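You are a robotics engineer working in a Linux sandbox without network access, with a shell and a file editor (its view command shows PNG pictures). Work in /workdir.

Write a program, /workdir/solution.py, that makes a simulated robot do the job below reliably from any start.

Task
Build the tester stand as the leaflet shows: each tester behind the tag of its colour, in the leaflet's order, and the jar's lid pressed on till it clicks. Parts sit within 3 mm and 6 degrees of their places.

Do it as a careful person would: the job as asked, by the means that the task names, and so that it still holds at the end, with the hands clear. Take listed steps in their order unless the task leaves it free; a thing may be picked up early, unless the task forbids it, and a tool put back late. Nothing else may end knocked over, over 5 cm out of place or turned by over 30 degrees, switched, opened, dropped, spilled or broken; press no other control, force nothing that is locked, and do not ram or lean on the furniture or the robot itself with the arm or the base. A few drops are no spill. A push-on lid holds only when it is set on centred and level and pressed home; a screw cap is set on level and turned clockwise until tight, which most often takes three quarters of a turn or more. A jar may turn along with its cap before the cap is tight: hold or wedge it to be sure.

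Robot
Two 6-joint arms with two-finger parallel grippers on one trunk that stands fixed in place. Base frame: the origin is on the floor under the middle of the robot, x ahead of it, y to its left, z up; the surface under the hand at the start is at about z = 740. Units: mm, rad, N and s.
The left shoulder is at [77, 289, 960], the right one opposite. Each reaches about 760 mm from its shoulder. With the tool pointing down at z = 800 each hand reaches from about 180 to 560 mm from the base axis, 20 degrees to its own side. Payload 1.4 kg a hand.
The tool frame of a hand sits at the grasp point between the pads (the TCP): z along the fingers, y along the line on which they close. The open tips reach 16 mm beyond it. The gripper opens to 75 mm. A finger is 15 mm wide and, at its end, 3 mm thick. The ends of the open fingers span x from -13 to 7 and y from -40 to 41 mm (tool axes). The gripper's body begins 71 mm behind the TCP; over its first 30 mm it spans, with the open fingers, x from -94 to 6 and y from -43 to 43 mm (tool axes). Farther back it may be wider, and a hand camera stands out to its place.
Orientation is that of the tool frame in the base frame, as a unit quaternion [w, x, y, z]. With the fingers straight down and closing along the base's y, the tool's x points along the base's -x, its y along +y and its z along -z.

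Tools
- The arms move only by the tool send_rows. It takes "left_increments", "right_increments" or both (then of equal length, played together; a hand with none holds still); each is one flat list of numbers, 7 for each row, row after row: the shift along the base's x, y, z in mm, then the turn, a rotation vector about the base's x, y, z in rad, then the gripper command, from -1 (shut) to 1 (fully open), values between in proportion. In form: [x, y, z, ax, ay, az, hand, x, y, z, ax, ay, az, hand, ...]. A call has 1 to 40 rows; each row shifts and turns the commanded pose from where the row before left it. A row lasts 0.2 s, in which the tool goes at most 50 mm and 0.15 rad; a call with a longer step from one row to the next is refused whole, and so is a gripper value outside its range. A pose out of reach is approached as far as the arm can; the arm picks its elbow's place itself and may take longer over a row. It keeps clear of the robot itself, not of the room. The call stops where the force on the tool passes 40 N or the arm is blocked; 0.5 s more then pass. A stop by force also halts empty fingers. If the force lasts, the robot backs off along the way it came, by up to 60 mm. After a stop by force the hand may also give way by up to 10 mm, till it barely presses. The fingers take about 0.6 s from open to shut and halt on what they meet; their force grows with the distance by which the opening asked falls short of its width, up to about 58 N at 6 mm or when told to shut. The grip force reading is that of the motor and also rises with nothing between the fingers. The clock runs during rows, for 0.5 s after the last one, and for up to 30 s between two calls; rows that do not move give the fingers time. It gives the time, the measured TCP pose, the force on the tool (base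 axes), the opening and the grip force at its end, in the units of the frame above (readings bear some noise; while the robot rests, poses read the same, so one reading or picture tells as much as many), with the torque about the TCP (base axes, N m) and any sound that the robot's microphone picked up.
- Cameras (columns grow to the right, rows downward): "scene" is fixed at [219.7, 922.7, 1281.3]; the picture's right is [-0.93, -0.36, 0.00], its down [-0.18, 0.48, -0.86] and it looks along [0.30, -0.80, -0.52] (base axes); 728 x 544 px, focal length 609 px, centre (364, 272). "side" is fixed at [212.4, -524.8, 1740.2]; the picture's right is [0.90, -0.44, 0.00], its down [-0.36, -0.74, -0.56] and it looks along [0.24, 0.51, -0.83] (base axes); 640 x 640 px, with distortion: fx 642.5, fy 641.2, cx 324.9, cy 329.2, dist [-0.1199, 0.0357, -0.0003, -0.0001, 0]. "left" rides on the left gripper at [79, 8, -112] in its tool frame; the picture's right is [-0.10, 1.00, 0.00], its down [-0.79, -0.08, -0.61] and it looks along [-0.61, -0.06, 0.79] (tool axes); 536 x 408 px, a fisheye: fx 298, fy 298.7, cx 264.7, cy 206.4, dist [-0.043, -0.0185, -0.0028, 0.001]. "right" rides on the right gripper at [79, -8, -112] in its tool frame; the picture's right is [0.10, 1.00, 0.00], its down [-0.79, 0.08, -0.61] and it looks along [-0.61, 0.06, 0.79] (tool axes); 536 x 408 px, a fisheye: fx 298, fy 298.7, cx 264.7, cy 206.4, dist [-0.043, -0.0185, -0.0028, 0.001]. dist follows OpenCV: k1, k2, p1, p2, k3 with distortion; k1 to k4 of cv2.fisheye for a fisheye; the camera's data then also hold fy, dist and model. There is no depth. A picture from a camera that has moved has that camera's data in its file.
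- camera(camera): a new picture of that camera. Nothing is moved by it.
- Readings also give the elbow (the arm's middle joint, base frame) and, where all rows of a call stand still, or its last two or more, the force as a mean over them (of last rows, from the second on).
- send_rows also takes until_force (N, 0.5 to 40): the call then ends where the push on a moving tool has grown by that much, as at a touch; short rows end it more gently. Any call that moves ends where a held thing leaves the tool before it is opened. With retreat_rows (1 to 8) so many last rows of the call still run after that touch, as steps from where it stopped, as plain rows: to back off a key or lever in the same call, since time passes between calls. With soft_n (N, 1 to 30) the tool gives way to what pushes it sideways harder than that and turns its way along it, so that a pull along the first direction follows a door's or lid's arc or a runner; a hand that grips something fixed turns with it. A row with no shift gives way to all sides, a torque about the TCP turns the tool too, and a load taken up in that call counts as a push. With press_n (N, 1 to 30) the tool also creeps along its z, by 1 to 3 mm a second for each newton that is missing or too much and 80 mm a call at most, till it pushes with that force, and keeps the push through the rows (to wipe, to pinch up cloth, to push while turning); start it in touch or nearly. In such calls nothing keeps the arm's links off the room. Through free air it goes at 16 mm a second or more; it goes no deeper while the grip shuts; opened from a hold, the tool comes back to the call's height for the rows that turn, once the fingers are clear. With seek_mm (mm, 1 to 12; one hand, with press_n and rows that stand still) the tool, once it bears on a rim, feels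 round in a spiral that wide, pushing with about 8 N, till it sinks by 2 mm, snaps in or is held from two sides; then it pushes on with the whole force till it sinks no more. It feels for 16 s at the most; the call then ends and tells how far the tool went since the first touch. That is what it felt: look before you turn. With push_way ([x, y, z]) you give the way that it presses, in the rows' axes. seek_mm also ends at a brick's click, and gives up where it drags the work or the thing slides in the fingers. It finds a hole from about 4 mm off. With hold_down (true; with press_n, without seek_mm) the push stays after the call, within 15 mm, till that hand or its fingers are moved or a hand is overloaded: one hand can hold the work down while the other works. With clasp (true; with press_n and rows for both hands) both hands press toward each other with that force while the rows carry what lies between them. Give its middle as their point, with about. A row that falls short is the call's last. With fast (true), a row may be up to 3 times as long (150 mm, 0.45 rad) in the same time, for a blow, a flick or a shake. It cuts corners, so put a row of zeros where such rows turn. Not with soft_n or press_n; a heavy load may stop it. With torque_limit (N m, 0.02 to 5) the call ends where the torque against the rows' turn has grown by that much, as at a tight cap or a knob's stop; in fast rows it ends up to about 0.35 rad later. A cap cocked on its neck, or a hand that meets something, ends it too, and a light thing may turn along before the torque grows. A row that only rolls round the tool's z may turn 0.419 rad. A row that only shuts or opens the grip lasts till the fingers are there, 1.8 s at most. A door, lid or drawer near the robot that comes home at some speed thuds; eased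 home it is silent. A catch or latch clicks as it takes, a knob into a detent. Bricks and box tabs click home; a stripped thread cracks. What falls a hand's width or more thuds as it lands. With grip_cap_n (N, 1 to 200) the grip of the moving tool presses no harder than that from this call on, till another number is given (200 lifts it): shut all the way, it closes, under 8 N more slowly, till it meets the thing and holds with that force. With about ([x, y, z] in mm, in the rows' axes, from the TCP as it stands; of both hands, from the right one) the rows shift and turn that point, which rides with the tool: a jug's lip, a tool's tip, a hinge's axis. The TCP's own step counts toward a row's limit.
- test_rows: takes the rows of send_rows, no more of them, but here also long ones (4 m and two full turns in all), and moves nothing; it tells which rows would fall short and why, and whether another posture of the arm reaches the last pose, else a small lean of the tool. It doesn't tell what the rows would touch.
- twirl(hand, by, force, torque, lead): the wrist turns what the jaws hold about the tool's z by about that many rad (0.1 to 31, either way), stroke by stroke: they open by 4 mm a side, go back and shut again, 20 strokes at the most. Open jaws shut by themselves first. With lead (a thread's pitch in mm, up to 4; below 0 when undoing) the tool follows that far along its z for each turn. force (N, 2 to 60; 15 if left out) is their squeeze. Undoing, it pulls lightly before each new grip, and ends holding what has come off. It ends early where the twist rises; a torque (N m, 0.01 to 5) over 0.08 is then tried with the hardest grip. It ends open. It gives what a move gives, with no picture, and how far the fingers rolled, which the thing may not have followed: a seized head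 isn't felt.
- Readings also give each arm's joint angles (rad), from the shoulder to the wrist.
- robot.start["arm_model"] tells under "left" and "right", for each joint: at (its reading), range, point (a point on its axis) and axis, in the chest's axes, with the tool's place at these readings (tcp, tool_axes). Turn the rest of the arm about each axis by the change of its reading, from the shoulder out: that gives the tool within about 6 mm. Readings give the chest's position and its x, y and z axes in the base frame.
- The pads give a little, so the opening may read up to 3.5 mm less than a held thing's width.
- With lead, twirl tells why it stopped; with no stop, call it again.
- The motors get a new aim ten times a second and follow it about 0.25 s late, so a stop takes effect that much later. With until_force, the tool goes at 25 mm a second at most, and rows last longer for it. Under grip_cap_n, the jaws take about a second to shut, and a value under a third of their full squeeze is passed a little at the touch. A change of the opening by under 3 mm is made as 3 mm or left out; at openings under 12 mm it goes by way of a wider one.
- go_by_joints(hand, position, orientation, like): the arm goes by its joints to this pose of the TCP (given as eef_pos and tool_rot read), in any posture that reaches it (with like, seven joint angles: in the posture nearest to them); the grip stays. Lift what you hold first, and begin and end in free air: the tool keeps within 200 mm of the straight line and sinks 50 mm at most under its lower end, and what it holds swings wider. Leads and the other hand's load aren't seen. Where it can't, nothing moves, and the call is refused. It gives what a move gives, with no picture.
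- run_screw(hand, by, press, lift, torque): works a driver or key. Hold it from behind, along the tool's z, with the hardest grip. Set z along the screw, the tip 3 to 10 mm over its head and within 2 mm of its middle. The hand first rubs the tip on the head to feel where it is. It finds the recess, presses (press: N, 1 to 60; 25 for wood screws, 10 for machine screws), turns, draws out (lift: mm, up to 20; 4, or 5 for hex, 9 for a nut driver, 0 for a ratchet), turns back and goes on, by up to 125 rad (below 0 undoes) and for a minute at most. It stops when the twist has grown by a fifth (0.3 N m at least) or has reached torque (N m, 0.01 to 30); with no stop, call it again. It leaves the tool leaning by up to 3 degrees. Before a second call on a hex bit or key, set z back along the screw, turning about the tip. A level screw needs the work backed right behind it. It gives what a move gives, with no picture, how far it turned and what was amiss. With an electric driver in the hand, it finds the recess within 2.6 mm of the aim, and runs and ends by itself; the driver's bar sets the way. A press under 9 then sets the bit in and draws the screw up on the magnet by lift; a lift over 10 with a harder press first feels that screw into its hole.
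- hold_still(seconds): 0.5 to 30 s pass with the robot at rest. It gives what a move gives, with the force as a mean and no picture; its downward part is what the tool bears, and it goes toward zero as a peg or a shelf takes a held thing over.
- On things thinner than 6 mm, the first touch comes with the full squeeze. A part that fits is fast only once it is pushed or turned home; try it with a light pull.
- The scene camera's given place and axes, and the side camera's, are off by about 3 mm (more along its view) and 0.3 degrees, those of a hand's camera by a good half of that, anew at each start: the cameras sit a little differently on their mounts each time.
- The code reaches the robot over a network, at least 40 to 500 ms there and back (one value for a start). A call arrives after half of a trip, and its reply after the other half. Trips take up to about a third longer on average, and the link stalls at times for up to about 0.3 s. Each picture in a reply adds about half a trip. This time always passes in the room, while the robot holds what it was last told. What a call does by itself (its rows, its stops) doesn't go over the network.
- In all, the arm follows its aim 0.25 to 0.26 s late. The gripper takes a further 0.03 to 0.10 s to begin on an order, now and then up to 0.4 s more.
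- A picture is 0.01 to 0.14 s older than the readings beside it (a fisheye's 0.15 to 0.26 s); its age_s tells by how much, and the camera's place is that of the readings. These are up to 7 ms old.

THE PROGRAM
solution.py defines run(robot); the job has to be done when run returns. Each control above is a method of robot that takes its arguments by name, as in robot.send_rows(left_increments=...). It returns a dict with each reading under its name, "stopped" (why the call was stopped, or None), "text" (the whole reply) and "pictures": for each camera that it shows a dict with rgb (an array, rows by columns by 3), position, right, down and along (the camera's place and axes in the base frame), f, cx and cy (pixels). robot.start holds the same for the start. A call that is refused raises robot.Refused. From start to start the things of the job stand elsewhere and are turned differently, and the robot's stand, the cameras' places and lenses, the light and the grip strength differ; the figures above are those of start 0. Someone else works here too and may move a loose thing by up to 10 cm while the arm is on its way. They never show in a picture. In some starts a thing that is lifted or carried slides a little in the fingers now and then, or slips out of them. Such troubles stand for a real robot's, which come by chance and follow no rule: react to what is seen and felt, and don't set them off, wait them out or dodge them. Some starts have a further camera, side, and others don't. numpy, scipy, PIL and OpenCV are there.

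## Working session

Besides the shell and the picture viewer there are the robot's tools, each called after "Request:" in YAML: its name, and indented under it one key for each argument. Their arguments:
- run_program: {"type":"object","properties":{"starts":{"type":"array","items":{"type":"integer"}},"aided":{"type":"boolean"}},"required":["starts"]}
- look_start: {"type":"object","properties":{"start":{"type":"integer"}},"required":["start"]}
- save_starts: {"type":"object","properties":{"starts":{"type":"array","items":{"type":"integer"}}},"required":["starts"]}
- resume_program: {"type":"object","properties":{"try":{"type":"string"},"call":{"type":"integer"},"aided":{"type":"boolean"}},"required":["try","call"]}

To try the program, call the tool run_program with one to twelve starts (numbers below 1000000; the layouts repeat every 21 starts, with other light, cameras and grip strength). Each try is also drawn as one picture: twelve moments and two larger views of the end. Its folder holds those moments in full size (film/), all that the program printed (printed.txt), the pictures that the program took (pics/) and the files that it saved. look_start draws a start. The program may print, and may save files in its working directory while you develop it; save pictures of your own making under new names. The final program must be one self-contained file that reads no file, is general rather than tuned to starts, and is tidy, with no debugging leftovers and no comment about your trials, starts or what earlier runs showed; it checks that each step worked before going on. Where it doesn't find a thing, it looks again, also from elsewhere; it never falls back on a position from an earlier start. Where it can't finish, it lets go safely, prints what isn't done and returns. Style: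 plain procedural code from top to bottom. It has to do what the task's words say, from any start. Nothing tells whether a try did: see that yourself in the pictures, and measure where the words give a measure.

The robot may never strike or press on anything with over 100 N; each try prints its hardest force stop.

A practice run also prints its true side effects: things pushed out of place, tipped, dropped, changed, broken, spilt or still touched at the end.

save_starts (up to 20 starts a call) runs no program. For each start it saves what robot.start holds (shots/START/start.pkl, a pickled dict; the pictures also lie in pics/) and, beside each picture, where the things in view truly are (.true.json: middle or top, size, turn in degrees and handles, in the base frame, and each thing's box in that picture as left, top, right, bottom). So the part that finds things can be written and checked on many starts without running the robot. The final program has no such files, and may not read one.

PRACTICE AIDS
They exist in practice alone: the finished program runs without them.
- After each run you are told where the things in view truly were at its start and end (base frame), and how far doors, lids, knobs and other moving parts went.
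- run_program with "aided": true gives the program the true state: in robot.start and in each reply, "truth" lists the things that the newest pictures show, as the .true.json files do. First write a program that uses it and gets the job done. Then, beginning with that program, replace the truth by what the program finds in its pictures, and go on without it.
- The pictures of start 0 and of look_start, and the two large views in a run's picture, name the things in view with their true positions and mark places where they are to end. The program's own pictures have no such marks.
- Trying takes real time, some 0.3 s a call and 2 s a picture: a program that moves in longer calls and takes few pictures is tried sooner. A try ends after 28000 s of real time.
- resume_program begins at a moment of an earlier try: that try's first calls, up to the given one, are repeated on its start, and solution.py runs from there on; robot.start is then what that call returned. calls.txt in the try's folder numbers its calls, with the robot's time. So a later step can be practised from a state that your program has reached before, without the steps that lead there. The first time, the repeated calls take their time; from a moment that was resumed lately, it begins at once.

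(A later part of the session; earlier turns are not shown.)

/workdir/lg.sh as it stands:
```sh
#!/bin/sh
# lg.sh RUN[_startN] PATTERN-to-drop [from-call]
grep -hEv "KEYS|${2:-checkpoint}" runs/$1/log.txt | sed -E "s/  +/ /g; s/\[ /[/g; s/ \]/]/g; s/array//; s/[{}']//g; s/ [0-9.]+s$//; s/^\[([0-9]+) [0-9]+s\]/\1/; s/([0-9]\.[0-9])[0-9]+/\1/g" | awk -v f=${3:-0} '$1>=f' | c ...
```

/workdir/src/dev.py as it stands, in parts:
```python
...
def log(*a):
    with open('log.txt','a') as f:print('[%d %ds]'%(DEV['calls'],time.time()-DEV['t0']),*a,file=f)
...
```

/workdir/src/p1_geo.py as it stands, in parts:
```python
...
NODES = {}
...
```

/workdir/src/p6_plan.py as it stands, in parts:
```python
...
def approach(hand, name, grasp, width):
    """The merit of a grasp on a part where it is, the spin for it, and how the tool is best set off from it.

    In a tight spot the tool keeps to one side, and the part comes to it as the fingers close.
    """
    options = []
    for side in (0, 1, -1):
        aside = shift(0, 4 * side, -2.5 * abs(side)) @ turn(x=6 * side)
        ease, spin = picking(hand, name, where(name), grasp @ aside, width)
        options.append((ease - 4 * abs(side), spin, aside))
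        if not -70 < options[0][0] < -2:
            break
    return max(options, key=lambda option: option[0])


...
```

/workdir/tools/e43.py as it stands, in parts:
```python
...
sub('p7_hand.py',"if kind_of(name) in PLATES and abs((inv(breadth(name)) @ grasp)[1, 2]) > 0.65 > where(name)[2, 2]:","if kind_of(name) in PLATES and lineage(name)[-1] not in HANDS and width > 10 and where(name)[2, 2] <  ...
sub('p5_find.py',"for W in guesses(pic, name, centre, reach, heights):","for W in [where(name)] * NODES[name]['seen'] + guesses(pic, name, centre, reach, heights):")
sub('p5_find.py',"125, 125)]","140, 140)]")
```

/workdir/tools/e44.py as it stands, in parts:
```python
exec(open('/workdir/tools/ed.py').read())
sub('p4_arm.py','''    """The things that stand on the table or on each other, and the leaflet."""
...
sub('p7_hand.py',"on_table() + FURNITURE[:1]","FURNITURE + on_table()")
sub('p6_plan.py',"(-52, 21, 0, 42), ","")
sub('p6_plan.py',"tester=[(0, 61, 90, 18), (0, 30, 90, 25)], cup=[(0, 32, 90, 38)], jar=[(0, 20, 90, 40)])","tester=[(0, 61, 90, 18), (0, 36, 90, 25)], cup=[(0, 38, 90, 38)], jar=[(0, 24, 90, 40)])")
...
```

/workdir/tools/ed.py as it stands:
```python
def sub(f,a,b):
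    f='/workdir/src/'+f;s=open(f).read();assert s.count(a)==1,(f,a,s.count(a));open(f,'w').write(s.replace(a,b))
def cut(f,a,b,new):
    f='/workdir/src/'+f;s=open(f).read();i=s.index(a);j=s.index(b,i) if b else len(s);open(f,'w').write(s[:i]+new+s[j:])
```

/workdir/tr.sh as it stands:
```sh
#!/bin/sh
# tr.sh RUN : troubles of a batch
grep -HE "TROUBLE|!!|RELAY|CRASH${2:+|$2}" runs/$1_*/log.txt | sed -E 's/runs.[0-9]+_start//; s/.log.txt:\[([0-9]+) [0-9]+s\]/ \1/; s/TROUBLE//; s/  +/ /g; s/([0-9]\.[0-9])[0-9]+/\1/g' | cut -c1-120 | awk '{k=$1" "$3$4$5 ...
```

Request:
run_program:
  starts: [6,21,27,28,29,30,31,32,33,34,35,36]
  aided: true

```text
start 6: the program ran to its end; ended at 1207 s after 697 calls; force stops 0; side effects: none; picture: runs/036_start6/film.png
truly, at the start (base frame, mm): pink stone plinth middle [506.0, 126.0, 750.0], turned 36.0 degrees; stepped side middle [616.0, 504.0, 825.0], turned 2.0 degrees; stepped side middle [659.0, 506.0, 825.0], turned 2.0 degrees; wooden step middle [315.0, 421.0, 748.0], turned -99.0 degrees; wooden step middle [511.0, 444.0, 754.0], turned -88.0 degrees; name board middle [573.0, 447.0, 778.0], turned -88.0 degrees; red scent tag middle [503.0, -164.0, 763.0], turned -91.0 degrees; red tester middle [616.0, -235.0, 784.0], turned -91.0 degrees; orange scent tag middle [501.0, -304.0, 763.0], turned -91.0 degrees; orange tester middle [677.0, -166.0, 784.0], turned -91.0 degrees; yellow scent tag middle [463.0, -163.0, 763.0], turned -91.0 degrees; yellow tester middle [676.0, -236.0, 784.0], turned -91.0 degrees; green scent tag middle [502.0, -234.0, 763.0], turned -91.0 degrees; green tester middle [615.0, -305.0, 784.0], turned -91.0 degrees; blue scent tag middle [461.0, -303.0,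 763.0], turned -91.0 degrees; blue tester middle [675.0, -306.0, 784.0], turned -91.0 degrees
truly, at the end (base frame, mm): pink stone plinth middle [389.0, 105.0, 750.0], turned -41.0 degrees; stepped side middle [479.0, 64.0, 825.0], turned -41.0 degrees; stepped side middle [335.0, 187.0, 825.0], turned -40.0 degrees; wooden step middle [385.0, 99.0, 798.0], turned -41.0 degrees; wooden step middle [417.0, 137.0, 832.0], turned -41.0 degrees; name board middle [440.0, 163.0, 905.0], turned -41.0 degrees; red scent tag middle [362.0, 163.0, 846.0], turned -41.0 degrees; red tester middle [378.0, 181.0, 864.0], turned -41.0 degrees; orange scent tag middle [406.0, 125.0, 846.0], turned -41.0 degrees; orange tester middle [421.0, 144.0, 864.0], turned -52.0 degrees; yellow scent tag middle [451.0, 88.0, 846.0], turned -41.0 degrees; yellow tester middle [466.0, 106.0, 864.0], turned -52.0 degrees; green scent tag middle [330.0, 124.0, 812.0], turned -41.0 degrees; green tester middle [345.0, 142.0, 830.0], turned -32.0 degrees; blue scent tag middle [374.0, 86.0, 812.0], turned -41.0 degrees; blue tester middle [389.0, 105.0, 830.0], turned -39.0 degrees
The tester stand is built.

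start 21: the program ran to its end; ended at 1264 s after 697 calls; force stops 0; side effects: none; picture: runs/036_start21/film.png
truly, at the start (base frame, mm): pink stone plinth middle [520.0, 94.0, 750.0], turned 31.0 degrees; stepped side middle [619.0, 451.0, 825.0], turned 4.0 degrees; stepped side middle [662.0, 454.0, 825.0], turned 4.0 degrees; wooden step middle [320.0, 409.0, 748.0], turned -101.0 degrees; wooden step middle [516.0, 389.0, 754.0], turned -86.0 degrees; name board middle [578.0, 393.0, 778.0], turned -86.0 degrees; red scent tag middle [475.0, -191.0, 763.0], turned -95.0 degrees; red tester middle [583.0, -270.0, 784.0], turned -95.0 degrees; orange scent tag middle [463.0, -331.0, 763.0], turned -95.0 degrees; orange tester middle [649.0, -206.0, 784.0], turned -95.0 degrees; yellow scent tag middle [435.0, -188.0, 763.0], turned -95.0 degrees; yellow tester middle [643.0, -275.0, 784.0], turned -95.0 degrees; green scent tag middle [469.0, -261.0, 763.0], turned -95.0 degrees; green tester middle [577.0, -340.0, 784.0], turned -95.0 degrees; blue scent tag middle [424.0, -327.0, 763.0], turned -95.0 degrees; blue tester middle [637.0, -345.0, 784.0], turned -95.0 degrees
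truly, at the end (base frame, mm): pink stone plinth middle [414.0, 60.0, 750.0], turned -37.0 degrees; stepped side middle [506.0, 25.0, 825.0], turned -37.0 degrees; stepped side middle [355.0, 140.0, 825.0], turned -37.0 degrees; wooden step middle [409.0, 54.0, 798.0], turned -37.0 degrees; wooden step middle [440.0, 95.0, 832.0], turned -37.0 degrees; name board middle [461.0, 122.0, 905.0], turned -37.0 degrees; red scent tag middle [384.0, 117.0, 846.0], turned -37.0 degrees; red tester middle [398.0, 136.0, 864.0], turned -47.0 degrees; orange scent tag middle [430.0, 82.0, 846.0], turned -37.0 degrees; orange tester middle [444.0, 101.0, 864.0], turned -54.0 degrees; yellow scent tag middle [476.0, 47.0, 846.0], turned -37.0 degrees; yellow tester middle [491.0, 66.0, 864.0], turned -45.0 degrees; green scent tag middle [353.0, 77.0, 812.0], turned -37.0 degrees; green tester middle [367.0, 95.0, 830.0], turned -37.0 degrees; blue scent tag middle [399.0, 41.0, 812.0], turned -37.0 degrees; blue tester middle [413.0, 60.0, 830.0], turned -44.0 degrees
solution.py:1315: RuntimeWarning: invalid value encountered in arccos
  log('   guess', name, apply(W, middle_of(name)).round(), np.degrees(np.arccos(W[2, 2])).round(), yaw_of(W).round(), round(share, 2), shown, whole)
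The tester stand is built.

start 27: the program ran to its end; ended at 1216 s after 707 calls; force stops 0; side effects: none; picture: runs/036_start27/film.png
truly, at the start (base frame, mm): pink stone plinth middle [506.0, 126.0, 750.0], turned 36.0 degrees; stepped side middle [616.0, 504.0, 825.0], turned 2.0 degrees; stepped side middle [659.0, 506.0, 825.0], turned 2.0 degrees; wooden step middle [315.0, 421.0, 748.0], turned -99.0 degrees; wooden step middle [511.0, 444.0, 754.0], turned -88.0 degrees; name board middle [573.0, 447.0, 778.0], turned -88.0 degrees; red scent tag middle [503.0, -164.0, 763.0], turned -91.0 degrees; red tester middle [616.0, -235.0, 784.0], turned -91.0 degrees; orange scent tag middle [501.0, -304.0, 763.0], turned -91.0 degrees; orange tester middle [677.0, -166.0, 784.0], turned -91.0 degrees; yellow scent tag middle [463.0, -163.0, 763.0], turned -91.0 degrees; yellow tester middle [676.0, -236.0, 784.0], turned -91.0 degrees; green scent tag middle [502.0, -234.0, 763.0], turned -91.0 degrees; green tester middle [615.0, -305.0, 784.0], turned -91.0 degrees; blue scent tag middle [461.0, -303.0, 763.0], turned -91.0 degrees; blue tester middle [675.0, -306.0, 784.0], turned -91.0 degrees
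truly, at the end (base frame, mm): pink stone plinth middle [391.0, 96.0, 750.0], turned -37.0 degrees; stepped side middle [483.0, 61.0, 825.0], turned -37.0 degrees; stepped side middle [331.0, 175.0, 825.0], turned -37.0 degrees; wooden step middle [386.0, 90.0, 798.0], turned -37.0 degrees; wooden step middle [417.0, 130.0, 832.0], turned -37.0 degrees; name board middle [437.0, 158.0, 905.0], turned -37.0 degrees; red scent tag middle [361.0, 152.0, 846.0], turned -37.0 degrees; red tester middle [374.0, 170.0, 864.0], turned -42.0 degrees; orange scent tag middle [407.0, 117.0, 846.0], turned -37.0 degrees; orange tester middle [421.0, 136.0, 864.0], turned -52.0 degrees; yellow scent tag middle [453.0, 82.0, 846.0], turned -37.0 degrees; yellow tester middle [467.0, 101.0, 864.0], turned -52.0 degrees; green scent tag middle [330.0, 112.0, 812.0], turned -37.0 degrees; green tester middle [343.0, 130.0, 830.0], turned -33.0 degrees; blue scent tag middle [377.0, 77.0, 812.0], turned -37.0 degrees; blue tester middle [391.0, 96.0, 830.0], turned -40.0 degrees
The tester stand is built.

start 28: the program ran to its end; ended at 1442 s after 761 calls; force stops 0; side effects: none; picture: runs/036_start28/film.png
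truly, at the start (base frame, mm): pink stone plinth middle [472.0, 35.0, 750.0], turned 121.0 degrees; stepped side middle [582.0, 401.0, 825.0], turned 4.0 degrees; stepped side middle [625.0, 404.0, 825.0], turned 4.0 degrees; wooden step middle [404.0, 332.0, 754.0], turned -86.0 degrees; wooden step middle [479.0, 338.0, 754.0], turned -86.0 degrees; name board middle [541.0, 342.0, 778.0], turned -86.0 degrees; red scent tag middle [485.0, -230.0, 763.0], turned -93.0 degrees; red tester middle [594.0, -306.0, 784.0], turned -93.0 degrees; orange scent tag middle [476.0, -370.0, 763.0], turned -93.0 degrees; orange tester middle [658.0, -240.0, 784.0], turned -93.0 degrees; yellow scent tag middle [445.0, -227.0, 763.0], turned -93.0 degrees; yellow tester middle [654.0, -310.0, 784.0], turned -93.0 degrees; green scent tag middle [480.0, -300.0, 763.0], turned -93.0 degrees; green tester middle [590.0, -376.0, 784.0], turned -93.0 degrees; blue scent tag middle [436.0, -367.0, 763.0], turned -93.0 degrees; blue tester middle [650.0, -380.0, 784.0], turned -93.0 degrees
truly, at the end (base frame, mm): pink stone plinth middle [421.0, 18.0, 750.0], turned -34.0 degrees; stepped side middle [515.0, -12.0, 825.0], turned -34.0 degrees; stepped side middle [357.0, 94.0, 825.0], turned -34.0 degrees; wooden step middle [445.0, 54.0, 832.0], turned -34.0 degrees; wooden step middle [417.0, 11.0, 798.0], turned -34.0 degrees; name board middle [464.0, 83.0, 905.0], turned -34.0 degrees; red scent tag middle [388.0, 72.0, 846.0], turned -33.0 degrees; red tester middle [400.0, 92.0, 864.0], turned -43.0 degrees; orange scent tag middle [436.0, 40.0, 846.0], turned -33.0 degrees; orange tester middle [449.0, 60.0, 864.0], turned -44.0 degrees; yellow scent tag middle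 [484.0, 8.0, 846.0], turned -33.0 degrees; yellow tester middle [497.0, 28.0, 864.0], turned -55.0 degrees; green scent tag middle [360.0, 30.0, 812.0], turned -34.0 degrees; green tester middle [373.0, 49.0, 830.0], turned -36.0 degrees; blue scent tag middle [408.0, -2.0, 812.0], turned -33.0 degrees; blue tester middle [422.0, 17.0, 830.0], turned -43.0 degrees
The tester stand is built.

start 29: the program ran to its end; ended at 1337 s after 764 calls; force stops 0; side effects: none; picture: runs/036_start29/film.png
truly, at the start (base frame, mm): pink stone plinth middle [536.0, 120.0, 750.0], turned 100.0 degrees; stepped side middle [617.0, 469.0, 825.0], turned -4.0 degrees; stepped side middle [660.0, 466.0, 825.0], turned -4.0 degrees; wooden step middle [430.0, 427.0, 754.0], turned -94.0 degrees; wooden step middle [506.0, 422.0, 754.0], turned -94.0 degrees; name board middle [568.0, 417.0, 778.0], turned -94.0 degrees; red scent tag middle [476.0, -118.0, 763.0], turned -91.0 degrees; red tester middle [589.0, -190.0, 784.0], turned -91.0 degrees; orange scent tag middle [474.0, -257.0, 763.0], turned -91.0 degrees; orange tester middle [650.0, -121.0, 784.0], turned -91.0 degrees; yellow scent tag middle [436.0, -117.0, 763.0], turned -91.0 degrees; yellow tester middle [649.0, -191.0, 784.0], turned -91.0 degrees; green scent tag middle [475.0, -188.0, 763.0], turned -91.0 degrees; green tester middle [588.0, -259.0, 784.0], turned -91.0 degrees; blue scent tag middle [434.0, -257.0, 763.0], turned -91.0 degrees; blue tester middle [648.0, -261.0, 784.0], turned -91.0 degrees
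truly, at the end (base frame, mm): pink stone plinth middle [401.0, 116.0, 750.0], turned -38.0 degrees; stepped side middle [493.0, 79.0, 825.0], turned -38.0 degrees; stepped side middle [344.0, 197.0, 825.0], turned -38.0 degrees; wooden step middle [428.0, 150.0, 832.0], turned -38.0 degrees; wooden step middle [397.0, 111.0, 798.0], turned -39.0 degrees; name board middle [449.0, 178.0, 905.0], turned -38.0 degrees; red scent tag middle [372.0, 173.0, 846.0], turned -38.0 degrees; red tester middle [387.0, 191.0, 864.0], turned -46.0 degrees; orange scent tag middle [418.0, 137.0, 846.0], turned -38.0 degrees; orange tester middle [432.0, 156.0, 864.0], turned -56.0 degrees; yellow scent tag middle [463.0, 101.0, 846.0], turned -38.0 degrees; yellow tester middle [478.0, 120.0, 864.0], turned -56.0 degrees; green scent tag middle [341.0, 134.0, 812.0], turned -39.0 degrees; green tester middle [356.0, 152.0, 830.0], turned -39.0 degrees; blue scent tag middle [387.0, 98.0, 812.0], turned -39.0 degrees; blue tester middle [401.0, 116.0, 830.0], turned -44.0 degrees
The tester stand is built.

start 30: the program ran to its end; ended at 1163 s after 628 calls; force stops 0; side effects: none; picture: runs/036_start30/film.png
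truly, at the start (base frame, mm): pink stone plinth middle [527.0, 28.0, 750.0], turned -41.0 degrees; stepped side middle [583.0, 449.0, 825.0], turned 9.0 degrees; stepped side middle [625.0, 456.0, 825.0], turned 9.0 degrees; wooden step middle [410.0, 367.0, 754.0], turned -81.0 degrees; wooden step middle [485.0, 378.0, 754.0], turned -81.0 degrees; name board middle [547.0, 388.0, 778.0], turned -81.0 degrees; red scent tag middle [465.0, -205.0, 763.0], turned -90.0 degrees; red tester middle [579.0, -275.0, 784.0], turned -90.0 degrees; orange scent tag middle [465.0, -345.0, 763.0], turned -90.0 degrees; orange tester middle [639.0, -205.0, 784.0], turned -90.0 degrees; yellow scent tag middle [425.0, -205.0, 763.0], turned -90.0 degrees; yellow tester middle [639.0, -275.0, 784.0], turned -90.0 degrees; green scent tag middle [465.0, -275.0, 763.0], turned -90.0 degrees; green tester middle [579.0, -345.0, 784.0], turned -90.0 degrees; blue scent tag middle [425.0, -345.0, 763.0], turned -90.0 degrees; blue tester middle [639.0, -345.0, 784.0], turned -90.0 degrees
truly, at the end (base frame, mm): pink stone plinth middle [398.0, 35.0, 750.0], turned -44.0 degrees; stepped side middle [485.0, -10.0, 825.0], turned -44.0 degrees; stepped side middle [348.0, 121.0, 825.0], turned -44.0 degrees; wooden step middle [427.0, 67.0, 832.0], turned -43.0 degrees; wooden step middle [392.0, 30.0, 798.0], turned -44.0 degrees; name board middle [451.0, 92.0, 905.0], turned -44.0 degrees; red scent tag middle [374.0, 95.0, 846.0], turned -43.0 degrees; red tester middle [390.0, 112.0, 864.0], turned -42.0 degrees; orange scent tag middle [416.0, 55.0, 846.0], turned -43.0 degrees; orange tester middle [432.0, 72.0, 864.0], turned -54.0 degrees; yellow scent tag middle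 [458.0, 15.0, 846.0], turned -43.0 degrees; yellow tester middle [474.0, 32.0, 864.0], turned -42.0 degrees; green scent tag middle [339.0, 59.0, 812.0], turned -44.0 degrees; green tester middle [354.0, 75.0, 830.0], turned -32.0 degrees; blue scent tag middle [381.0, 18.0, 812.0], turned -44.0 degrees; blue tester middle [397.0, 35.0, 830.0], turned -40.0 degrees
solution.py:1315: RuntimeWarning: invalid value encountered in arccos
  log('   guess', name, apply(W, middle_of(name)).round(), np.degrees(np.arccos(W[2, 2])).round(), yaw_of(W).round(), round(share, 2), shown, whole)
The tester stand is built.

start 31: the program ran to its end; ended at 1240 s after 719 calls; force stops 0; side effects: none; picture: runs/036_start31/film.png
truly, at the start (base frame, mm): pink stone plinth middle [485.0, 118.0, 750.0], turned -2.0 degrees; stepped side middle [621.0, 481.0, 825.0], turned 2.0 degrees; stepped side middle [664.0, 483.0, 825.0], turned 2.0 degrees; wooden step middle [441.0, 419.0, 754.0], turned -88.0 degrees; wooden step middle [516.0, 422.0, 754.0], turned -88.0 degrees; name board middle [578.0, 425.0, 778.0], turned -88.0 degrees; red scent tag middle [469.0, -136.0, 763.0], turned -91.0 degrees; red tester middle [582.0, -208.0, 784.0], turned -91.0 degrees; orange scent tag middle [467.0, -276.0, 763.0], turned -91.0 degrees; orange tester middle [643.0, -139.0, 784.0], turned -91.0 degrees; yellow scent tag middle [429.0, -135.0, 763.0], turned -91.0 degrees; yellow tester middle [642.0, -209.0, 784.0], turned -91.0 degrees; green scent tag middle [468.0, -206.0, 763.0], turned -91.0 degrees; green tester middle [581.0, -278.0, 784.0], turned -91.0 degrees; blue scent tag middle [427.0, -275.0, 763.0], turned -91.0 degrees; blue tester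 middle [641.0, -279.0, 784.0], turned -91.0 degrees
truly, at the end (base frame, mm): pink stone plinth middle [392.0, 105.0, 750.0], turned -37.0 degrees; stepped side middle [484.0, 71.0, 825.0], turned -37.0 degrees; stepped side middle [332.0, 184.0, 825.0], turned -36.0 degrees; wooden step middle [387.0, 99.0, 798.0], turned -36.0 degrees; wooden step middle [418.0, 140.0, 832.0], turned -37.0 degrees; name board middle [438.0, 168.0, 905.0], turned -37.0 degrees; red scent tag middle [362.0, 161.0, 846.0], turned -37.0 degrees; red tester middle [376.0, 180.0, 864.0], turned -45.0 degrees; orange scent tag middle [408.0, 127.0, 846.0], turned -36.0 degrees; orange tester middle [422.0, 146.0, 864.0], turned -54.0 degrees; yellow scent tag middle [455.0, 92.0, 846.0], turned -37.0 degrees; yellow tester middle [469.0, 111.0, 864.0], turned -56.0 degrees; green scent tag middle [332.0, 121.0, 812.0], turned -36.0 degrees; green tester middle [345.0, 139.0, 830.0], turned -37.0 degrees; blue scent tag middle [378.0, 86.0, 812.0], turned -36.0 degrees; blue tester middle [391.0, 105.0, 830.0], turned -42.0 degrees
solution.py:1315: RuntimeWarning: invalid value encountered in arccos
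  log('   guess', name, apply(W, middle_of(name)).round(), np.degrees(np.arccos(W[2, 2])).round(), yaw_of(W).round(), round(share, 2), shown, whole)
The tester stand is built.

start 32: the program ran to its end; ended at 1193 s after 659 calls; force stops 0; side effects: none; picture: runs/036_start32/film.png
truly, at the start (base frame, mm): pink stone plinth middle [542.0, 142.0, 750.0], turned -96.0 degrees; stepped side middle [620.0, 476.0, 825.0], turned -3.0 degrees; stepped side middle [663.0, 474.0, 825.0], turned -3.0 degrees; wooden step middle [307.0, 339.0, 748.0], turned -69.0 degrees; wooden step middle [475.0, 415.0, 754.0], turned -83.0 degrees; name board middle [572.0, 423.0, 778.0], turned -93.0 degrees; red scent tag middle [469.0, -129.0, 763.0], turned -91.0 degrees; red tester middle [582.0, -202.0, 784.0], turned -91.0 degrees; orange scent tag middle [466.0, -269.0, 763.0], turned -91.0 degrees; orange tester middle [643.0, -133.0, 784.0], turned -91.0 degrees; yellow scent tag middle [429.0, -129.0, 763.0], turned -91.0 degrees; yellow tester middle [642.0, -203.0, 784.0], turned -91.0 degrees; green scent tag middle [468.0, -199.0, 763.0], turned -91.0 degrees; green tester middle [580.0, -272.0, 784.0], turned -91.0 degrees; blue scent tag middle [426.0, -269.0, 763.0], turned -91.0 degrees; blue tester middle [640.0, -273.0, 784.0], turned -91.0 degrees
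truly, at the end (base frame, mm): pink stone plinth middle [413.0, 108.0, 750.0], turned -49.0 degrees; stepped side middle [496.0, 55.0, 825.0], turned -49.0 degrees; stepped side middle [371.0, 198.0, 825.0], turned -49.0 degrees; wooden step middle [445.0, 137.0, 832.0], turned -49.0 degrees; wooden step middle [407.0, 103.0, 798.0], turned -49.0 degrees; name board middle [471.0, 160.0, 905.0], turned -49.0 degrees; red scent tag middle [395.0, 170.0, 846.0], turned -49.0 degrees; red tester middle [413.0, 185.0, 864.0], turned -59.0 degrees; orange scent tag middle [433.0, 126.0, 846.0], turned -49.0 degrees; orange tester middle [451.0, 141.0, 864.0], turned -58.0 degrees; yellow scent tag middle [471.0, 82.0, 846.0], turned -49.0 degrees; yellow tester middle [489.0, 98.0, 864.0], turned -58.0 degrees; green scent tag middle [357.0, 137.0, 812.0], turned -49.0 degrees; green tester middle [375.0, 152.0, 830.0], turned -39.0 degrees; blue scent tag middle [395.0, 92.0, 812.0], turned -49.0 degrees; blue tester middle [413.0, 108.0, 830.0], turned -45.0 degrees
solution.py:1315: RuntimeWarning: invalid value encountered in arccos
  log('   guess', name, apply(W, middle_of(name)).round(), np.degrees(np.arccos(W[2, 2])).round(), yaw_of(W).round(), round(share, 2), shown, whole)
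The tester stand is built.

start 33: the program ran to its end; ended at 1095 s after 643 calls; force stops 0; side effects: none; picture: runs/036_start33/film.png
truly, at the start (base frame, mm): pink stone plinth middle [479.0, 122.0, 750.0], turned -58.0 degrees; stepped side middle [578.0, 504.0, 825.0], turned -4.0 degrees; stepped side middle [620.0, 501.0, 825.0], turned -4.0 degrees; wooden step middle [391.0, 462.0, 754.0], turned -94.0 degrees; wooden step middle [467.0, 456.0, 754.0], turned -94.0 degrees; name board middle [529.0, 452.0, 778.0], turned -94.0 degrees; red scent tag middle [484.0, -121.0, 763.0], turned -91.0 degrees; red tester middle [596.0, -194.0, 784.0], turned -91.0 degrees; orange scent tag middle [481.0, -261.0, 763.0], turned -91.0 degrees; orange tester middle [658.0, -125.0, 784.0], turned -91.0 degrees; yellow scent tag middle [444.0, -121.0, 763.0], turned -91.0 degrees; yellow tester middle [656.0, -195.0, 784.0], turned -91.0 degrees; green scent tag middle [482.0, -191.0, 763.0], turned -91.0 degrees; green tester middle [595.0, -264.0, 784.0], turned -91.0 degrees; blue scent tag middle [441.0, -261.0, 763.0], turned -91.0 degrees; blue tester middle [655.0, -265.0, 784.0], turned -91.0 degrees
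truly, at the end (base frame, mm): pink stone plinth middle [413.0, 139.0, 750.0], turned -47.0 degrees; stepped side middle [498.0, 89.0, 825.0], turned -47.0 degrees; stepped side middle [368.0, 227.0, 825.0], turned -47.0 degrees; wooden step middle [407.0, 133.0, 798.0], turned -47.0 degrees; wooden step middle [444.0, 169.0, 832.0], turned -47.0 degrees; name board middle [469.0, 193.0, 905.0], turned -47.0 degrees; red scent tag middle [392.0, 200.0, 846.0], turned -47.0 degrees; red tester middle [409.0, 216.0, 864.0], turned -47.0 degrees; orange scent tag middle [432.0, 158.0, 846.0], turned -47.0 degrees; orange tester middle [449.0, 174.0, 864.0], turned -57.0 degrees; yellow scent tag middle [472.0, 116.0, 846.0], turned -47.0 degrees; yellow tester middle [489.0, 132.0, 864.0], turned -56.0 degrees; green scent tag middle [356.0, 165.0, 812.0], turned -47.0 degrees; green tester middle [373.0, 181.0, 830.0], turned -38.0 degrees; blue scent tag middle [395.0, 123.0, 812.0], turned -47.0 degrees; blue tester middle [413.0, 139.0, 830.0], turned -44.0 degrees
solution.py:1315: RuntimeWarning: invalid value encountered in arccos
  log('   guess', name, apply(W, middle_of(name)).round(), np.degrees(np.arccos(W[2, 2])).round(), yaw_of(W).round(), round(share, 2), shown, whole)
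The tester stand is built.

start 34: the program ran to its end; ended at 1379 s after 788 calls; force stops 0; side effects: none; picture: runs/036_start34/film.png
truly, at the start (base frame, mm): pink stone plinth middle [481.0, 27.0, 750.0], turned 179.0 degrees; stepped side middle [633.0, 417.0, 825.0], turned 0.0 degrees; stepped side middle [676.0, 417.0, 825.0], turned 0.0 degrees; wooden step middle [291.0, 267.0, 748.0], turned 105.0 degrees; wooden step middle [526.0, 363.0, 754.0], turned -90.0 degrees; name board middle [588.0, 362.0, 778.0], turned -90.0 degrees; red scent tag middle [475.0, -214.0, 763.0], turned -92.0 degrees; red tester middle [586.0, -289.0, 784.0], turned -92.0 degrees; orange scent tag middle [469.0, -354.0, 763.0], turned -92.0 degrees; orange tester middle [648.0, -221.0, 784.0], turned -92.0 degrees; yellow scent tag middle [435.0, -213.0, 763.0], turned -92.0 degrees; yellow tester middle [646.0, -291.0, 784.0], turned -92.0 degrees; green scent tag middle [472.0, -284.0, 763.0], turned -92.0 degrees; green tester middle [583.0, -359.0, 784.0], turned -92.0 degrees; blue scent tag middle [429.0, -353.0, 763.0], turned -92.0 degrees; blue tester middle [643.0, -361.0, 784.0], turned -92.0 degrees
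truly, at the end (base frame, mm): pink stone plinth middle [423.0, 44.0, 750.0], turned -46.0 degrees; stepped side middle [509.0, -5.0, 825.0], turned -46.0 degrees; stepped side middle [377.0, 131.0, 825.0], turned -46.0 degrees; wooden step middle [454.0, 74.0, 832.0], turned -46.0 degrees; wooden step middle [417.0, 38.0, 798.0], turned -46.0 degrees; name board middle [478.0, 98.0, 905.0], turned -46.0 degrees; red scent tag middle [402.0, 104.0, 846.0], turned -46.0 degrees; red tester middle [419.0, 119.0, 864.0], turned -43.0 degrees; orange scent tag middle [442.0, 63.0, 846.0], turned -46.0 degrees; orange tester middle [459.0, 78.0, 864.0], turned -57.0 degrees; yellow scent tag middle [483.0, 20.0, 846.0], turned -46.0 degrees; yellow tester middle [500.0, 37.0, 864.0], turned -56.0 degrees; green scent tag middle [365.0, 69.0, 812.0], turned -46.0 degrees; green tester middle [382.0, 85.0, 830.0], turned -36.0 degrees; blue scent tag middle [406.0, 27.0, 812.0], turned -46.0 degrees; blue tester middle [422.0, 44.0, 830.0], turned -43.0 degrees
The tester stand is built.

start 35: the program ran to its end; ended at 1603 s after 862 calls; force stops 0; side effects: none; picture: runs/036_start35/film.png
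truly, at the start (base frame, mm): pink stone plinth middle [557.0, 97.0, 750.0], turned -170.0 degrees; stepped side middle [610.0, 440.0, 825.0], turned 0.0 degrees; stepped side middle [653.0, 440.0, 825.0], turned 0.0 degrees; wooden step middle [309.0, 270.0, 748.0], turned 87.0 degrees; wooden step middle [503.0, 385.0, 754.0], turned -90.0 degrees; name board middle [565.0, 385.0, 778.0], turned -90.0 degrees; red scent tag middle [469.0, -157.0, 763.0], turned -92.0 degrees; red tester middle [581.0, -230.0, 784.0], turned -92.0 degrees; orange scent tag middle [464.0, -296.0, 763.0], turned -92.0 degrees; orange tester middle [643.0, -162.0, 784.0], turned -92.0 degrees; yellow scent tag middle [429.0, -155.0, 763.0], turned -92.0 degrees; yellow tester middle [640.0, -232.0, 784.0], turned -92.0 degrees; green scent tag middle [467.0, -226.0, 763.0], turned -92.0 degrees; green tester middle [578.0, -300.0, 784.0], turned -92.0 degrees; blue scent tag middle [424.0, -295.0, 763.0], turned -92.0 degrees; blue tester middle [638.0, -302.0, 784.0], turned -92.0 degrees
truly, at the end (base frame, mm): pink stone plinth middle [417.0, 67.0, 750.0], turned -46.0 degrees; stepped side middle [503.0, 18.0, 825.0], turned -46.0 degrees; stepped side middle [371.0, 155.0, 825.0], turned -46.0 degrees; wooden step middle [412.0, 62.0, 798.0], turned -46.0 degrees; wooden step middle [447.0, 96.0, 832.0], turned -46.0 degrees; name board middle [473.0, 122.0, 905.0], turned -46.0 degrees; red scent tag middle [395.0, 127.0, 846.0], turned -46.0 degrees; red tester middle [412.0, 143.0, 864.0], turned -49.0 degrees; orange scent tag middle [436.0, 86.0, 846.0], turned -46.0 degrees; orange tester middle [452.0, 102.0, 864.0], turned -59.0 degrees; yellow scent tag middle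 [476.0, 43.0, 846.0], turned -46.0 degrees; yellow tester middle [493.0, 60.0, 864.0], turned -58.0 degrees; green scent tag middle [360.0, 92.0, 812.0], turned -46.0 degrees; green tester middle [376.0, 108.0, 830.0], turned -39.0 degrees; blue scent tag middle [400.0, 51.0, 812.0], turned -46.0 degrees; blue tester middle [417.0, 67.0, 830.0], turned -46.0 degrees
solution.py:1315: RuntimeWarning: invalid value encountered in arccos
  log('   guess', name, apply(W, middle_of(name)).round(), np.degrees(np.arccos(W[2, 2])).round(), yaw_of(W).round(), round(share, 2), shown, whole)
The tester stand is built.

start 36: the program ran to its end; ended at 1544 s after 683 calls; force stops 0; side effects: none; picture: runs/036_start36/film.png
truly, at the start (base frame, mm): pink stone plinth middle [497.0, 123.0, 750.0], turned -92.0 degrees; stepped side middle [623.0, 492.0, 825.0], turned 1.0 degrees; stepped side middle [666.0, 493.0, 825.0], turned 1.0 degrees; wooden step middle [442.0, 433.0, 754.0], turned -89.0 degrees; wooden step middle [518.0, 435.0, 754.0], turned -89.0 degrees; name board middle [580.0, 436.0, 778.0], turned -89.0 degrees; red scent tag middle [481.0, -107.0, 763.0], turned -93.0 degrees; red tester middle [591.0, -183.0, 784.0], turned -93.0 degrees; orange scent tag middle [473.0, -247.0, 763.0], turned -93.0 degrees; orange tester middle [655.0, -116.0, 784.0], turned -93.0 degrees; yellow scent tag middle [441.0, -105.0, 763.0], turned -93.0 degrees; yellow tester middle [651.0, -186.0, 784.0], turned -93.0 degrees; green scent tag middle [477.0, -177.0, 763.0], turned -93.0 degrees; green tester middle [587.0, -253.0, 784.0], turned -93.0 degrees; blue scent tag middle [433.0, -245.0, 763.0], turned -93.0 degrees; blue tester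 middle [647.0, -256.0, 784.0], turned -93.0 degrees
truly, at the end (base frame, mm): pink stone plinth middle [401.0, 124.0, 750.0], turned -54.0 degrees; stepped side middle [479.0, 63.0, 825.0], turned -54.0 degrees; stepped side middle [367.0, 217.0, 825.0], turned -54.0 degrees; wooden step middle [435.0, 148.0, 832.0], turned -54.0 degrees; wooden step middle [395.0, 119.0, 798.0], turned -54.0 degrees; name board middle [463.0, 170.0, 905.0], turned -54.0 degrees; red scent tag middle [388.0, 186.0, 846.0], turned -54.0 degrees; red tester middle [407.0, 200.0, 864.0], turned -49.0 degrees; orange scent tag middle [421.0, 139.0, 846.0], turned -54.0 degrees; orange tester middle [441.0, 153.0, 864.0], turned -61.0 degrees; yellow scent tag middle [456.0, 92.0, 846.0], turned -54.0 degrees; yellow tester middle [475.0, 106.0, 864.0], turned -59.0 degrees; green scent tag middle [348.0, 156.0, 812.0], turned -54.0 degrees; green tester middle [367.0, 170.0, 830.0], turned -42.0 degrees; blue scent tag middle [381.0, 109.0, 812.0], turned -54.0 degrees; blue tester middle [401.0, 123.0, 830.0], turned -47.0 degrees
solution.py:1315: RuntimeWarning: invalid value encountered in arccos
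  log('   guess', name, apply(W, middle_of(name)).round(), np.degrees(np.arccos(W[2, 2])).round(), yaw_of(W).round(), round(share, 2), shown, whole)
The tester stand is built.
```

```bash
cd /workdir; ./tr.sh 036 "REFOUND|left the tool|SET DOWN|HAND OVER" | head -70
```

```text
21 56 the fingers missed the plinth
27 549 the fingers missed the tester blue
28 192 !! stopped in row 6 (left hand): the held thing left the tool; the commanded pose is now the measured one []
28 192 the step 1 slipped out of the fingers
28 199 REFOUND step 1 True [487. 339. 754.] 0.0 -86.0 (array([-3.8, 1.3, 0.1]), 0, -86.0)
28 241 !! stopped in row 9 (left hand): the held thing left the tool; the commanded pose is now the measured one []
28 241 the step 2 slipped out of the fingers
28 243 !! None ["left hand out of reach, approached as far as the arm can: row 34 (row 34: the arm would meet the robot'
28 247 REFOUND step 2 True [344. 327. 753.] 13.0 -86.0 (array([-3.7, 1.5, 0.5]), 13, -86.0)
29 28 !! None ["left hand out of reach, approached as far as the arm can: row 16 (row 16: the arm would meet the robot's
31 13 the plinth is not where it was
31 15 REFOUND plinth True [532. 113. 750.] 0.0 -2.0 (array([-3.7, 5.8, 0. ]), 0, -2.0)
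31 199 the board has slid in the fingers
31 199 HAND OVER left [ 422.1 -75.3 951.1 -8.2 -101.5 -79.9] [ 98. 0. 35. 0. -90. 0.]
31 218 HAND OVER right [433.8 -48.1 959.4 8.9 -82.0 -65.3] [ 0. 0. 48. 0. 167. 0.]
31 234 the fingers missed the board
31 234 HAND OVER right [354.9 -30.9 885.0 -15.8 -50.3 -68.5] [ 0. 0. 48. 0. 172. 0.]
32 452 the fingers missed the tester yellow
33 43 the fingers missed the plinth
33 55 !! None ["right hand out of reach, approached as far as the arm can: row 7 (row 7: the arm would meet the robot's 
34 61 the fingers missed the plinth
34 292 the board has slid in the fingers
34 292 HAND OVER left [ 452.5 109.6 911.0 -25.0 -55.7 -111.7 ] [ 98. 0. 35. 127.2 -0. -127.2]
34 309 HAND OVER right [ 386.5 -36.9 1017. -6.1 -67.0 -65.9] [ 20. 0. 48. 0. 160. 0.]
35 43 the fingers missed the plinth
35 508 the tag green does not go in
36 176 the board has slid in the fingers
36 599 the jar is not where it was
36 617 REFOUND jar True [546. -93. 768.] 1.0 0.0 None
6 66 the plinth is not where it was
6 68 REFOUND plinth True [446. 160. 750.] 0.0 -37.0 (array([1.7, 2.8, 0. ]), 0, -37.0)
6 515 the tester green has slid in the fingers
```

```bash
cd /workdir; for s in 31 34 36 21 27 6; do echo "== $s"; ./lg.sh 036_start$s "checkpoint|watch|guess|relaxed|relook|meeting|tight" | awk '/PICK left board/{f=1} f{print; n++} n>9{exit}' | grep -E "PICK|shut|inhand|TROUBLE|look" | sed -E 's/(left tray|right tray|plinth): -?[0-9.]+,? ?//g' | tail -n +1 | cut -c1-90 | awk 'NR==1||/shut/{f=f||/shut/;print;next} f'; done
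```

```text
== 31
181 PICK left board [0. 0. 48.] 4.0 4 -4.0
194 shut [1.0 1.0 -2.8 -0.1 0.0 0.0] 4.2
198 look left board: 0.8
198 inhand [0.0 -0.0 0.0 0.1 -0.5 -0.8]
199 look right board: 0.9
199 inhand [10.4 0.4 -0.3 0.3 -11.5 0.6]
199 TROUBLE the board has slid in the fingers
== 34
274 PICK left board [0. 0. 48.] 13.0 4 -4.0
286 shut [2.6 2.3 0.7 -0.5 0.1 0.3] 4.3
291 look left board: 0.9
291 inhand [0.0 -0.6 -0.1 -0.4 -0.4 -0.8]
292 look right board: 0.9
292 inhand [8.9 0.8 0.4 0.5 -13.0 0.4]
292 TROUBLE the board has slid in the fingers
== 36
160 PICK left board [0. 0. 48.] 4.0 4 -4.0
171 shut [2.4 1.0 -1.5 -0.3 -0.0 -0.1] 4.0
175 look left board: 0.8
175 inhand [0.0 -0.2 -0.0 -0.1 -0.0 -0.5]
176 look right board: 0.9
176 inhand [8.4 1.4 0.5 1.1 -10.7 0.4]
176 TROUBLE the board has slid in the fingers
== 21
204 PICK left board [0. 0. 48.] 13.0 4 -4.0
214 shut [2.3 0.6 -0.1 -0.7 0.2 0.7] 4.0
219 look left board: 0.8
219 inhand [0.0 0.4 -0.0 0.4 -0.1 -0.5]
221 look right board: 0.9
221 inhand [4.3 0.2 -0.1 0.1 -4.9 0.4]
223 look left board: 0.9
== 27
216 PICK left board [0. 0. 48.] 8.0 4 -4.0
227 shut [0.9 0.1 -4.4 -0.1 -0.1 0.2] 3.8
232 look left board: 0.8
232 inhand [0.0 -0.1 -0. 0.0 -0.0 -0.2]
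234 look right board: 0.8
234 inhand [3.5 0.3 -0.2 0.2 -5.3 0.3]
236 look left board: 0.8
== 6
210 PICK left board [0. 0. 48.] 8.0 4 -4.0
220 shut [2.0 -0.0 -1.1 0.1 -0.1 0.1] 4.0
224 look left board: 0.9
224 inhand [-0.0 0.0 -0.1 0.2 -0.1 -0.4]
225 look right board: 0.9
225 inhand [4.3 0.1 0.1 0.1 -5.5 0.5]
227 look left board: 0.9
```

```bash
cd /workdir; cat > tools/piv.py <<'E'
import sys,glob,re
for f in sorted(glob.glob(f'/workdir/runs/{sys.argv[1]}_*/log.txt')):
    L=open(f).read().split('\n');k=[i for i,l in enumerate(L) if 'PICK left board' in l]
    if not k:continue
    i=k[0];h=[re.findall(r'-?[\d.]+',l.split('inhand')[1]) for l in L[i:i+60] if 'inhand' in l][:3]
    print(f.split('/')[-2],'ease',L[i-1].split()[-1],re.sub(' +',' ',L[i].split('board')[1]),'pivot',round(sum(float(x[4]) for x in h),1))
E
python tools/piv.py 029; python tools/piv.py 028 | grep -v "ease [4-9]"; python tools/piv.py 036
```

```text
029_start17 ease 2.0  [ 0. 0. 48.] 4.0 pivot 0.3
029_start18 ease -10.6  [40. 0. 48.] 0.0 pivot 0.2
029_start19 ease 3.8  [20. 0. 48.] 8.0 pivot -0.4
029_start20 ease -1.5  [ 0. 0. 48.] 8.0 pivot -0.4
029_start22 ease -7.5  [ 0. 0. 48.] 4.0 pivot -0.1
029_start23 ease -9.9  [20. 0. 48.] 0.0 pivot 0.5
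029_start24 ease 8.9  [ 0. 0. 48.] 4.0 pivot -0.2
029_start25 ease -5.5  [ 0. 0. 48.] 4.0 pivot 0.1
029_start26 ease 8.1  [20. 0. 48.] 8.0 pivot -0.0
029_start6 ease -4.0  [20. 0. 48.] 0.0 pivot -0.1
036_start21 ease 3.9  [ 0. 0. 48.] 13.0 4 -4.0 pivot -5.1
036_start27 ease 4.8  [ 0. 0. 48.] 8.0 4 -4.0 pivot -5.4
036_start28 ease 9.1  [ 0. 0. 48.] 13.0 4 0.0 pivot -0.4
036_start29 ease 4.9  [ 0. 0. 48.] 8.0 4 -4.0 pivot 0.8
036_start30 ease 7.1  [ 0. 0. 48.] 13.0 4 0.0 pivot 0.1
036_start31 ease -0.3  [ 0. 0. 48.] 4.0 4 -4.0 pivot -11.6
036_start32 ease 4.9  [ 0. 0. 48.] 8.0 4 -4.0 pivot 0.1
036_start33 ease 6.8  [ 0. 0. 48.] 8.0 4 0.0 pivot 0.2
036_start34 ease 4.4  [ 0. 0. 48.] 13.0 4 -4.0 pivot -13.2
036_start35 ease 5.0  [ 0. 0. 48.] 13.0 4 -4.0 pivot 0.2
036_start36 ease 5.0  [ 0. 0. 48.] 4.0 4 -4.0 pivot -10.7
036_start6 ease 4.7  [ 0. 0. 48.] 8.0 4 -4.0 pivot -5.7
```

```bash
cd /workdir; cat > /tmp/e.py <<'E'
exec(open('/workdir/tools/ed.py').read())
sub('p6_plan.py',"        if not -70 < options[0][0] < -2:","        if NODES[name]['socket'] or not -70 < options[0][0] < -2:")
sub('p6_plan.py',"and the part comes to it as the fingers close","and a loose part comes to it as the fingers close")
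sub('p5_find.py',"np.degrees(np.arccos(W[2, 2])).round()","np.degrees(np.arccos(0.999999 * W[2, 2])).round()")
E
python /tmp/e.py; for a in 21:56 33:43 34:61 35:43 27:549 32:452 31:234; do s=${a%:*}; c=${a#*:}; echo "== $s"; ./lg.sh 036_start$s "checkpoint|watch|guess|relaxed|look (left|right)" $((c-9)) | awk -v c=$c '$1<=c' | grep -E "shut|relook|!!"; done; grep FOUND runs/036_start36/log.txt | cut -c1-150; cat src/p8_drag.py | sed -n '95,177p'
```

```text
== 21
54 shut [-3.1 2.4 -10.4 -0.7 -0.1 -0.0] 21.6
== 33
41 shut [-7.6 2.0 -7.1 -0.3 -0.8 0.0] 21.1
== 34
59 shut [0.6 2.4 -9.0 -0.3 0.2 -0.2] 20.5
== 35
41 shut [-4.1 2.4 -10.6 -0.5 -0.5 0.1] 21.6
== 27
545 relook [1.7 -0.2 0.3] [3.6 0.0 1.7]
547 shut [3.3 0.2 2.1 -0.2 0.0 0.1] 23.8
== 32
447 relook [-3.8 0.3 -0.7] [-3.9 0.1 -0.2]
450 shut [4.4 2.3 0.2 -0.2 0.5 -0.1] 23.8
== 31
230 relook [1.0 -2.9 0.3] [1.3 -1.5 0.3]
232 shut [-0.1 2.4 0.5 -1.3 0.0 0.9] 6.7
[11 145s] FOUND pl 0/0 | le 0/0 | ri 1/0 | st 1/0 | st 0/0 | cup l [78, 45] | jar r [-44, -63] | lid r [40, -64]
[617 1525s] REFOUND jar True [546. -93. 768.] 1.0 0.0 None
        ends.append(end.astype(np.int32))
    return np.array(costs), np.array(ends)


def plan_strokes():
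    """The strokes that are worth making from where the plinth stands, best first."""
    grid = GRID_LOW + GRID_STEP * np.indices(GRID_SIZE).reshape(3, -1).T
    crowd, reach = crowding(grid), [can_pinch(grid, handle) for handle in HANDLES]
    costs, ends = stroke_table(grid, crowd, reach)
    value = (misplacement(grid) + crowd).astype(np.float32)
    for _ in range(14):
        onward = (costs + value[ends]).min(0)
        value = np.minimum(value, onward)
    costs, ends = stroke_table(plinth_state(), crowd, reach)
    states = np.vstack([plinth_state()] + [end for _, _, end in stroke_ends(plinth_state())])
    staying = misplacement(states) + crowding(states)
    total = costs[:, 0] + np.minimum(onward[ends[:, 0]], staying[1:])
    worth = min(staying[0] - 0.5, total.min() + 10)
    return [STROKES[k] for k in np.argsort(total) if total[k] < worth]


def stroke_poses(handle, way, length):
    """The plinth's poses along a stroke, and the forces on it."""
    W, (course, forces) = where('plinth'), slide(handle, way, length)
    return [W] + [W @ shift(x, y) @ turn(z=yaw) for x, y, yaw in course], forces @ W[:3, :2].T


def choose_pinch(handle, poses, force):
    """The best hand and grasp for a stroke. The command runs ahead of the hand, and it too needs room."""
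    options, items = [], obstacles('plinth')
    for hand, heading, tilt in itertools.product(HANDS, (90, -90), (0, 15, 30, 40)):
        grasp = pose(handle) @ pointing(heading, tilt)
        worst = min(merit(hand, W @ grasp, 21, items) for W in poses[::5])
        if worst > 1:
            q = solve(hand, poses[-1] @ grasp)[0]
            balls = arm_balls(hand, q + spring(hand, q, force), 16)
            worst = min(worst, 5 + gap(balls[balls[:, 2] > TABLE + 60], FURNITURE))
        options.append((worst - tilt / 30, worst, hand, grasp))
    return max(options, key=lambda option: option[0])[1:]


def drag(hand, grasp, poses, forces):
    grip(hand, 'plinth', grasp, 21, 16)
    squeeze(hand)
    moved = where(hand) @ inv(poses[0] @ grasp)
    path = joint_path(hand, [moved @ W @ grasp for W in poses[:1] * 3 + poses[2::2] + poses[-1:] * 3])
    forces = [0.4 * forces[0], 0.8 * forces[0], forces[0], *forces[1::2], 0.8 * forces[-1], 0.4 * forces[-1], 0 * UP]
    hang('plinth', hand)
    drive(hand, path, [spring(hand, q, force) for q, force in zip(path, forces)])
    set_fingers(hand, 0)
    W = where('plinth')
    put('plinth', None, shift(*W[:2, 3], TABLE) @ turn(z=yaw_of(W)), on_surface(8, 5))
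    let_go(hand, 21)
    expect(hand, 'plinth')
    start, goal, end = ((W @ grasp)[:3, 3] for W in (poses[0], poses[-1], where('plinth')))
    FRICTION['force'] = np.clip(FRICTION['force'] + 0.1 * (goal - end) @ unit(goal - start), 11, 22)
    log('friction', FRICTION['force'])


def stroke():
    """Makes the best stroke that a hand can reach; returns whether there was one."""
    for k, way, length in plan_strokes():
        poses, forces = stroke_poses(HANDLES[k], way, length)
        worst, hand, grasp = choose_pinch(HANDLES[k], poses, forces[-1])
        if worst > 1:
            log('STROKE', hand, k, length, six(poses[0])[[0, 1, 5]], six(poses[-1])[[0, 1, 5]])
            park(other(hand))
            drag(hand, grasp, poses, forces)
            return True
    return False


def bring_plinth():
    for _ in range(20):
        try:
            find_lost('plinth')
            if not stroke():
                break
        except Trouble as why:
            log('TROUBLE', why)
    find_lost('plinth')
    if misplacement(plinth_state())[0] > 100:
        raise Trouble('the plinth could not be brought within reach')
```

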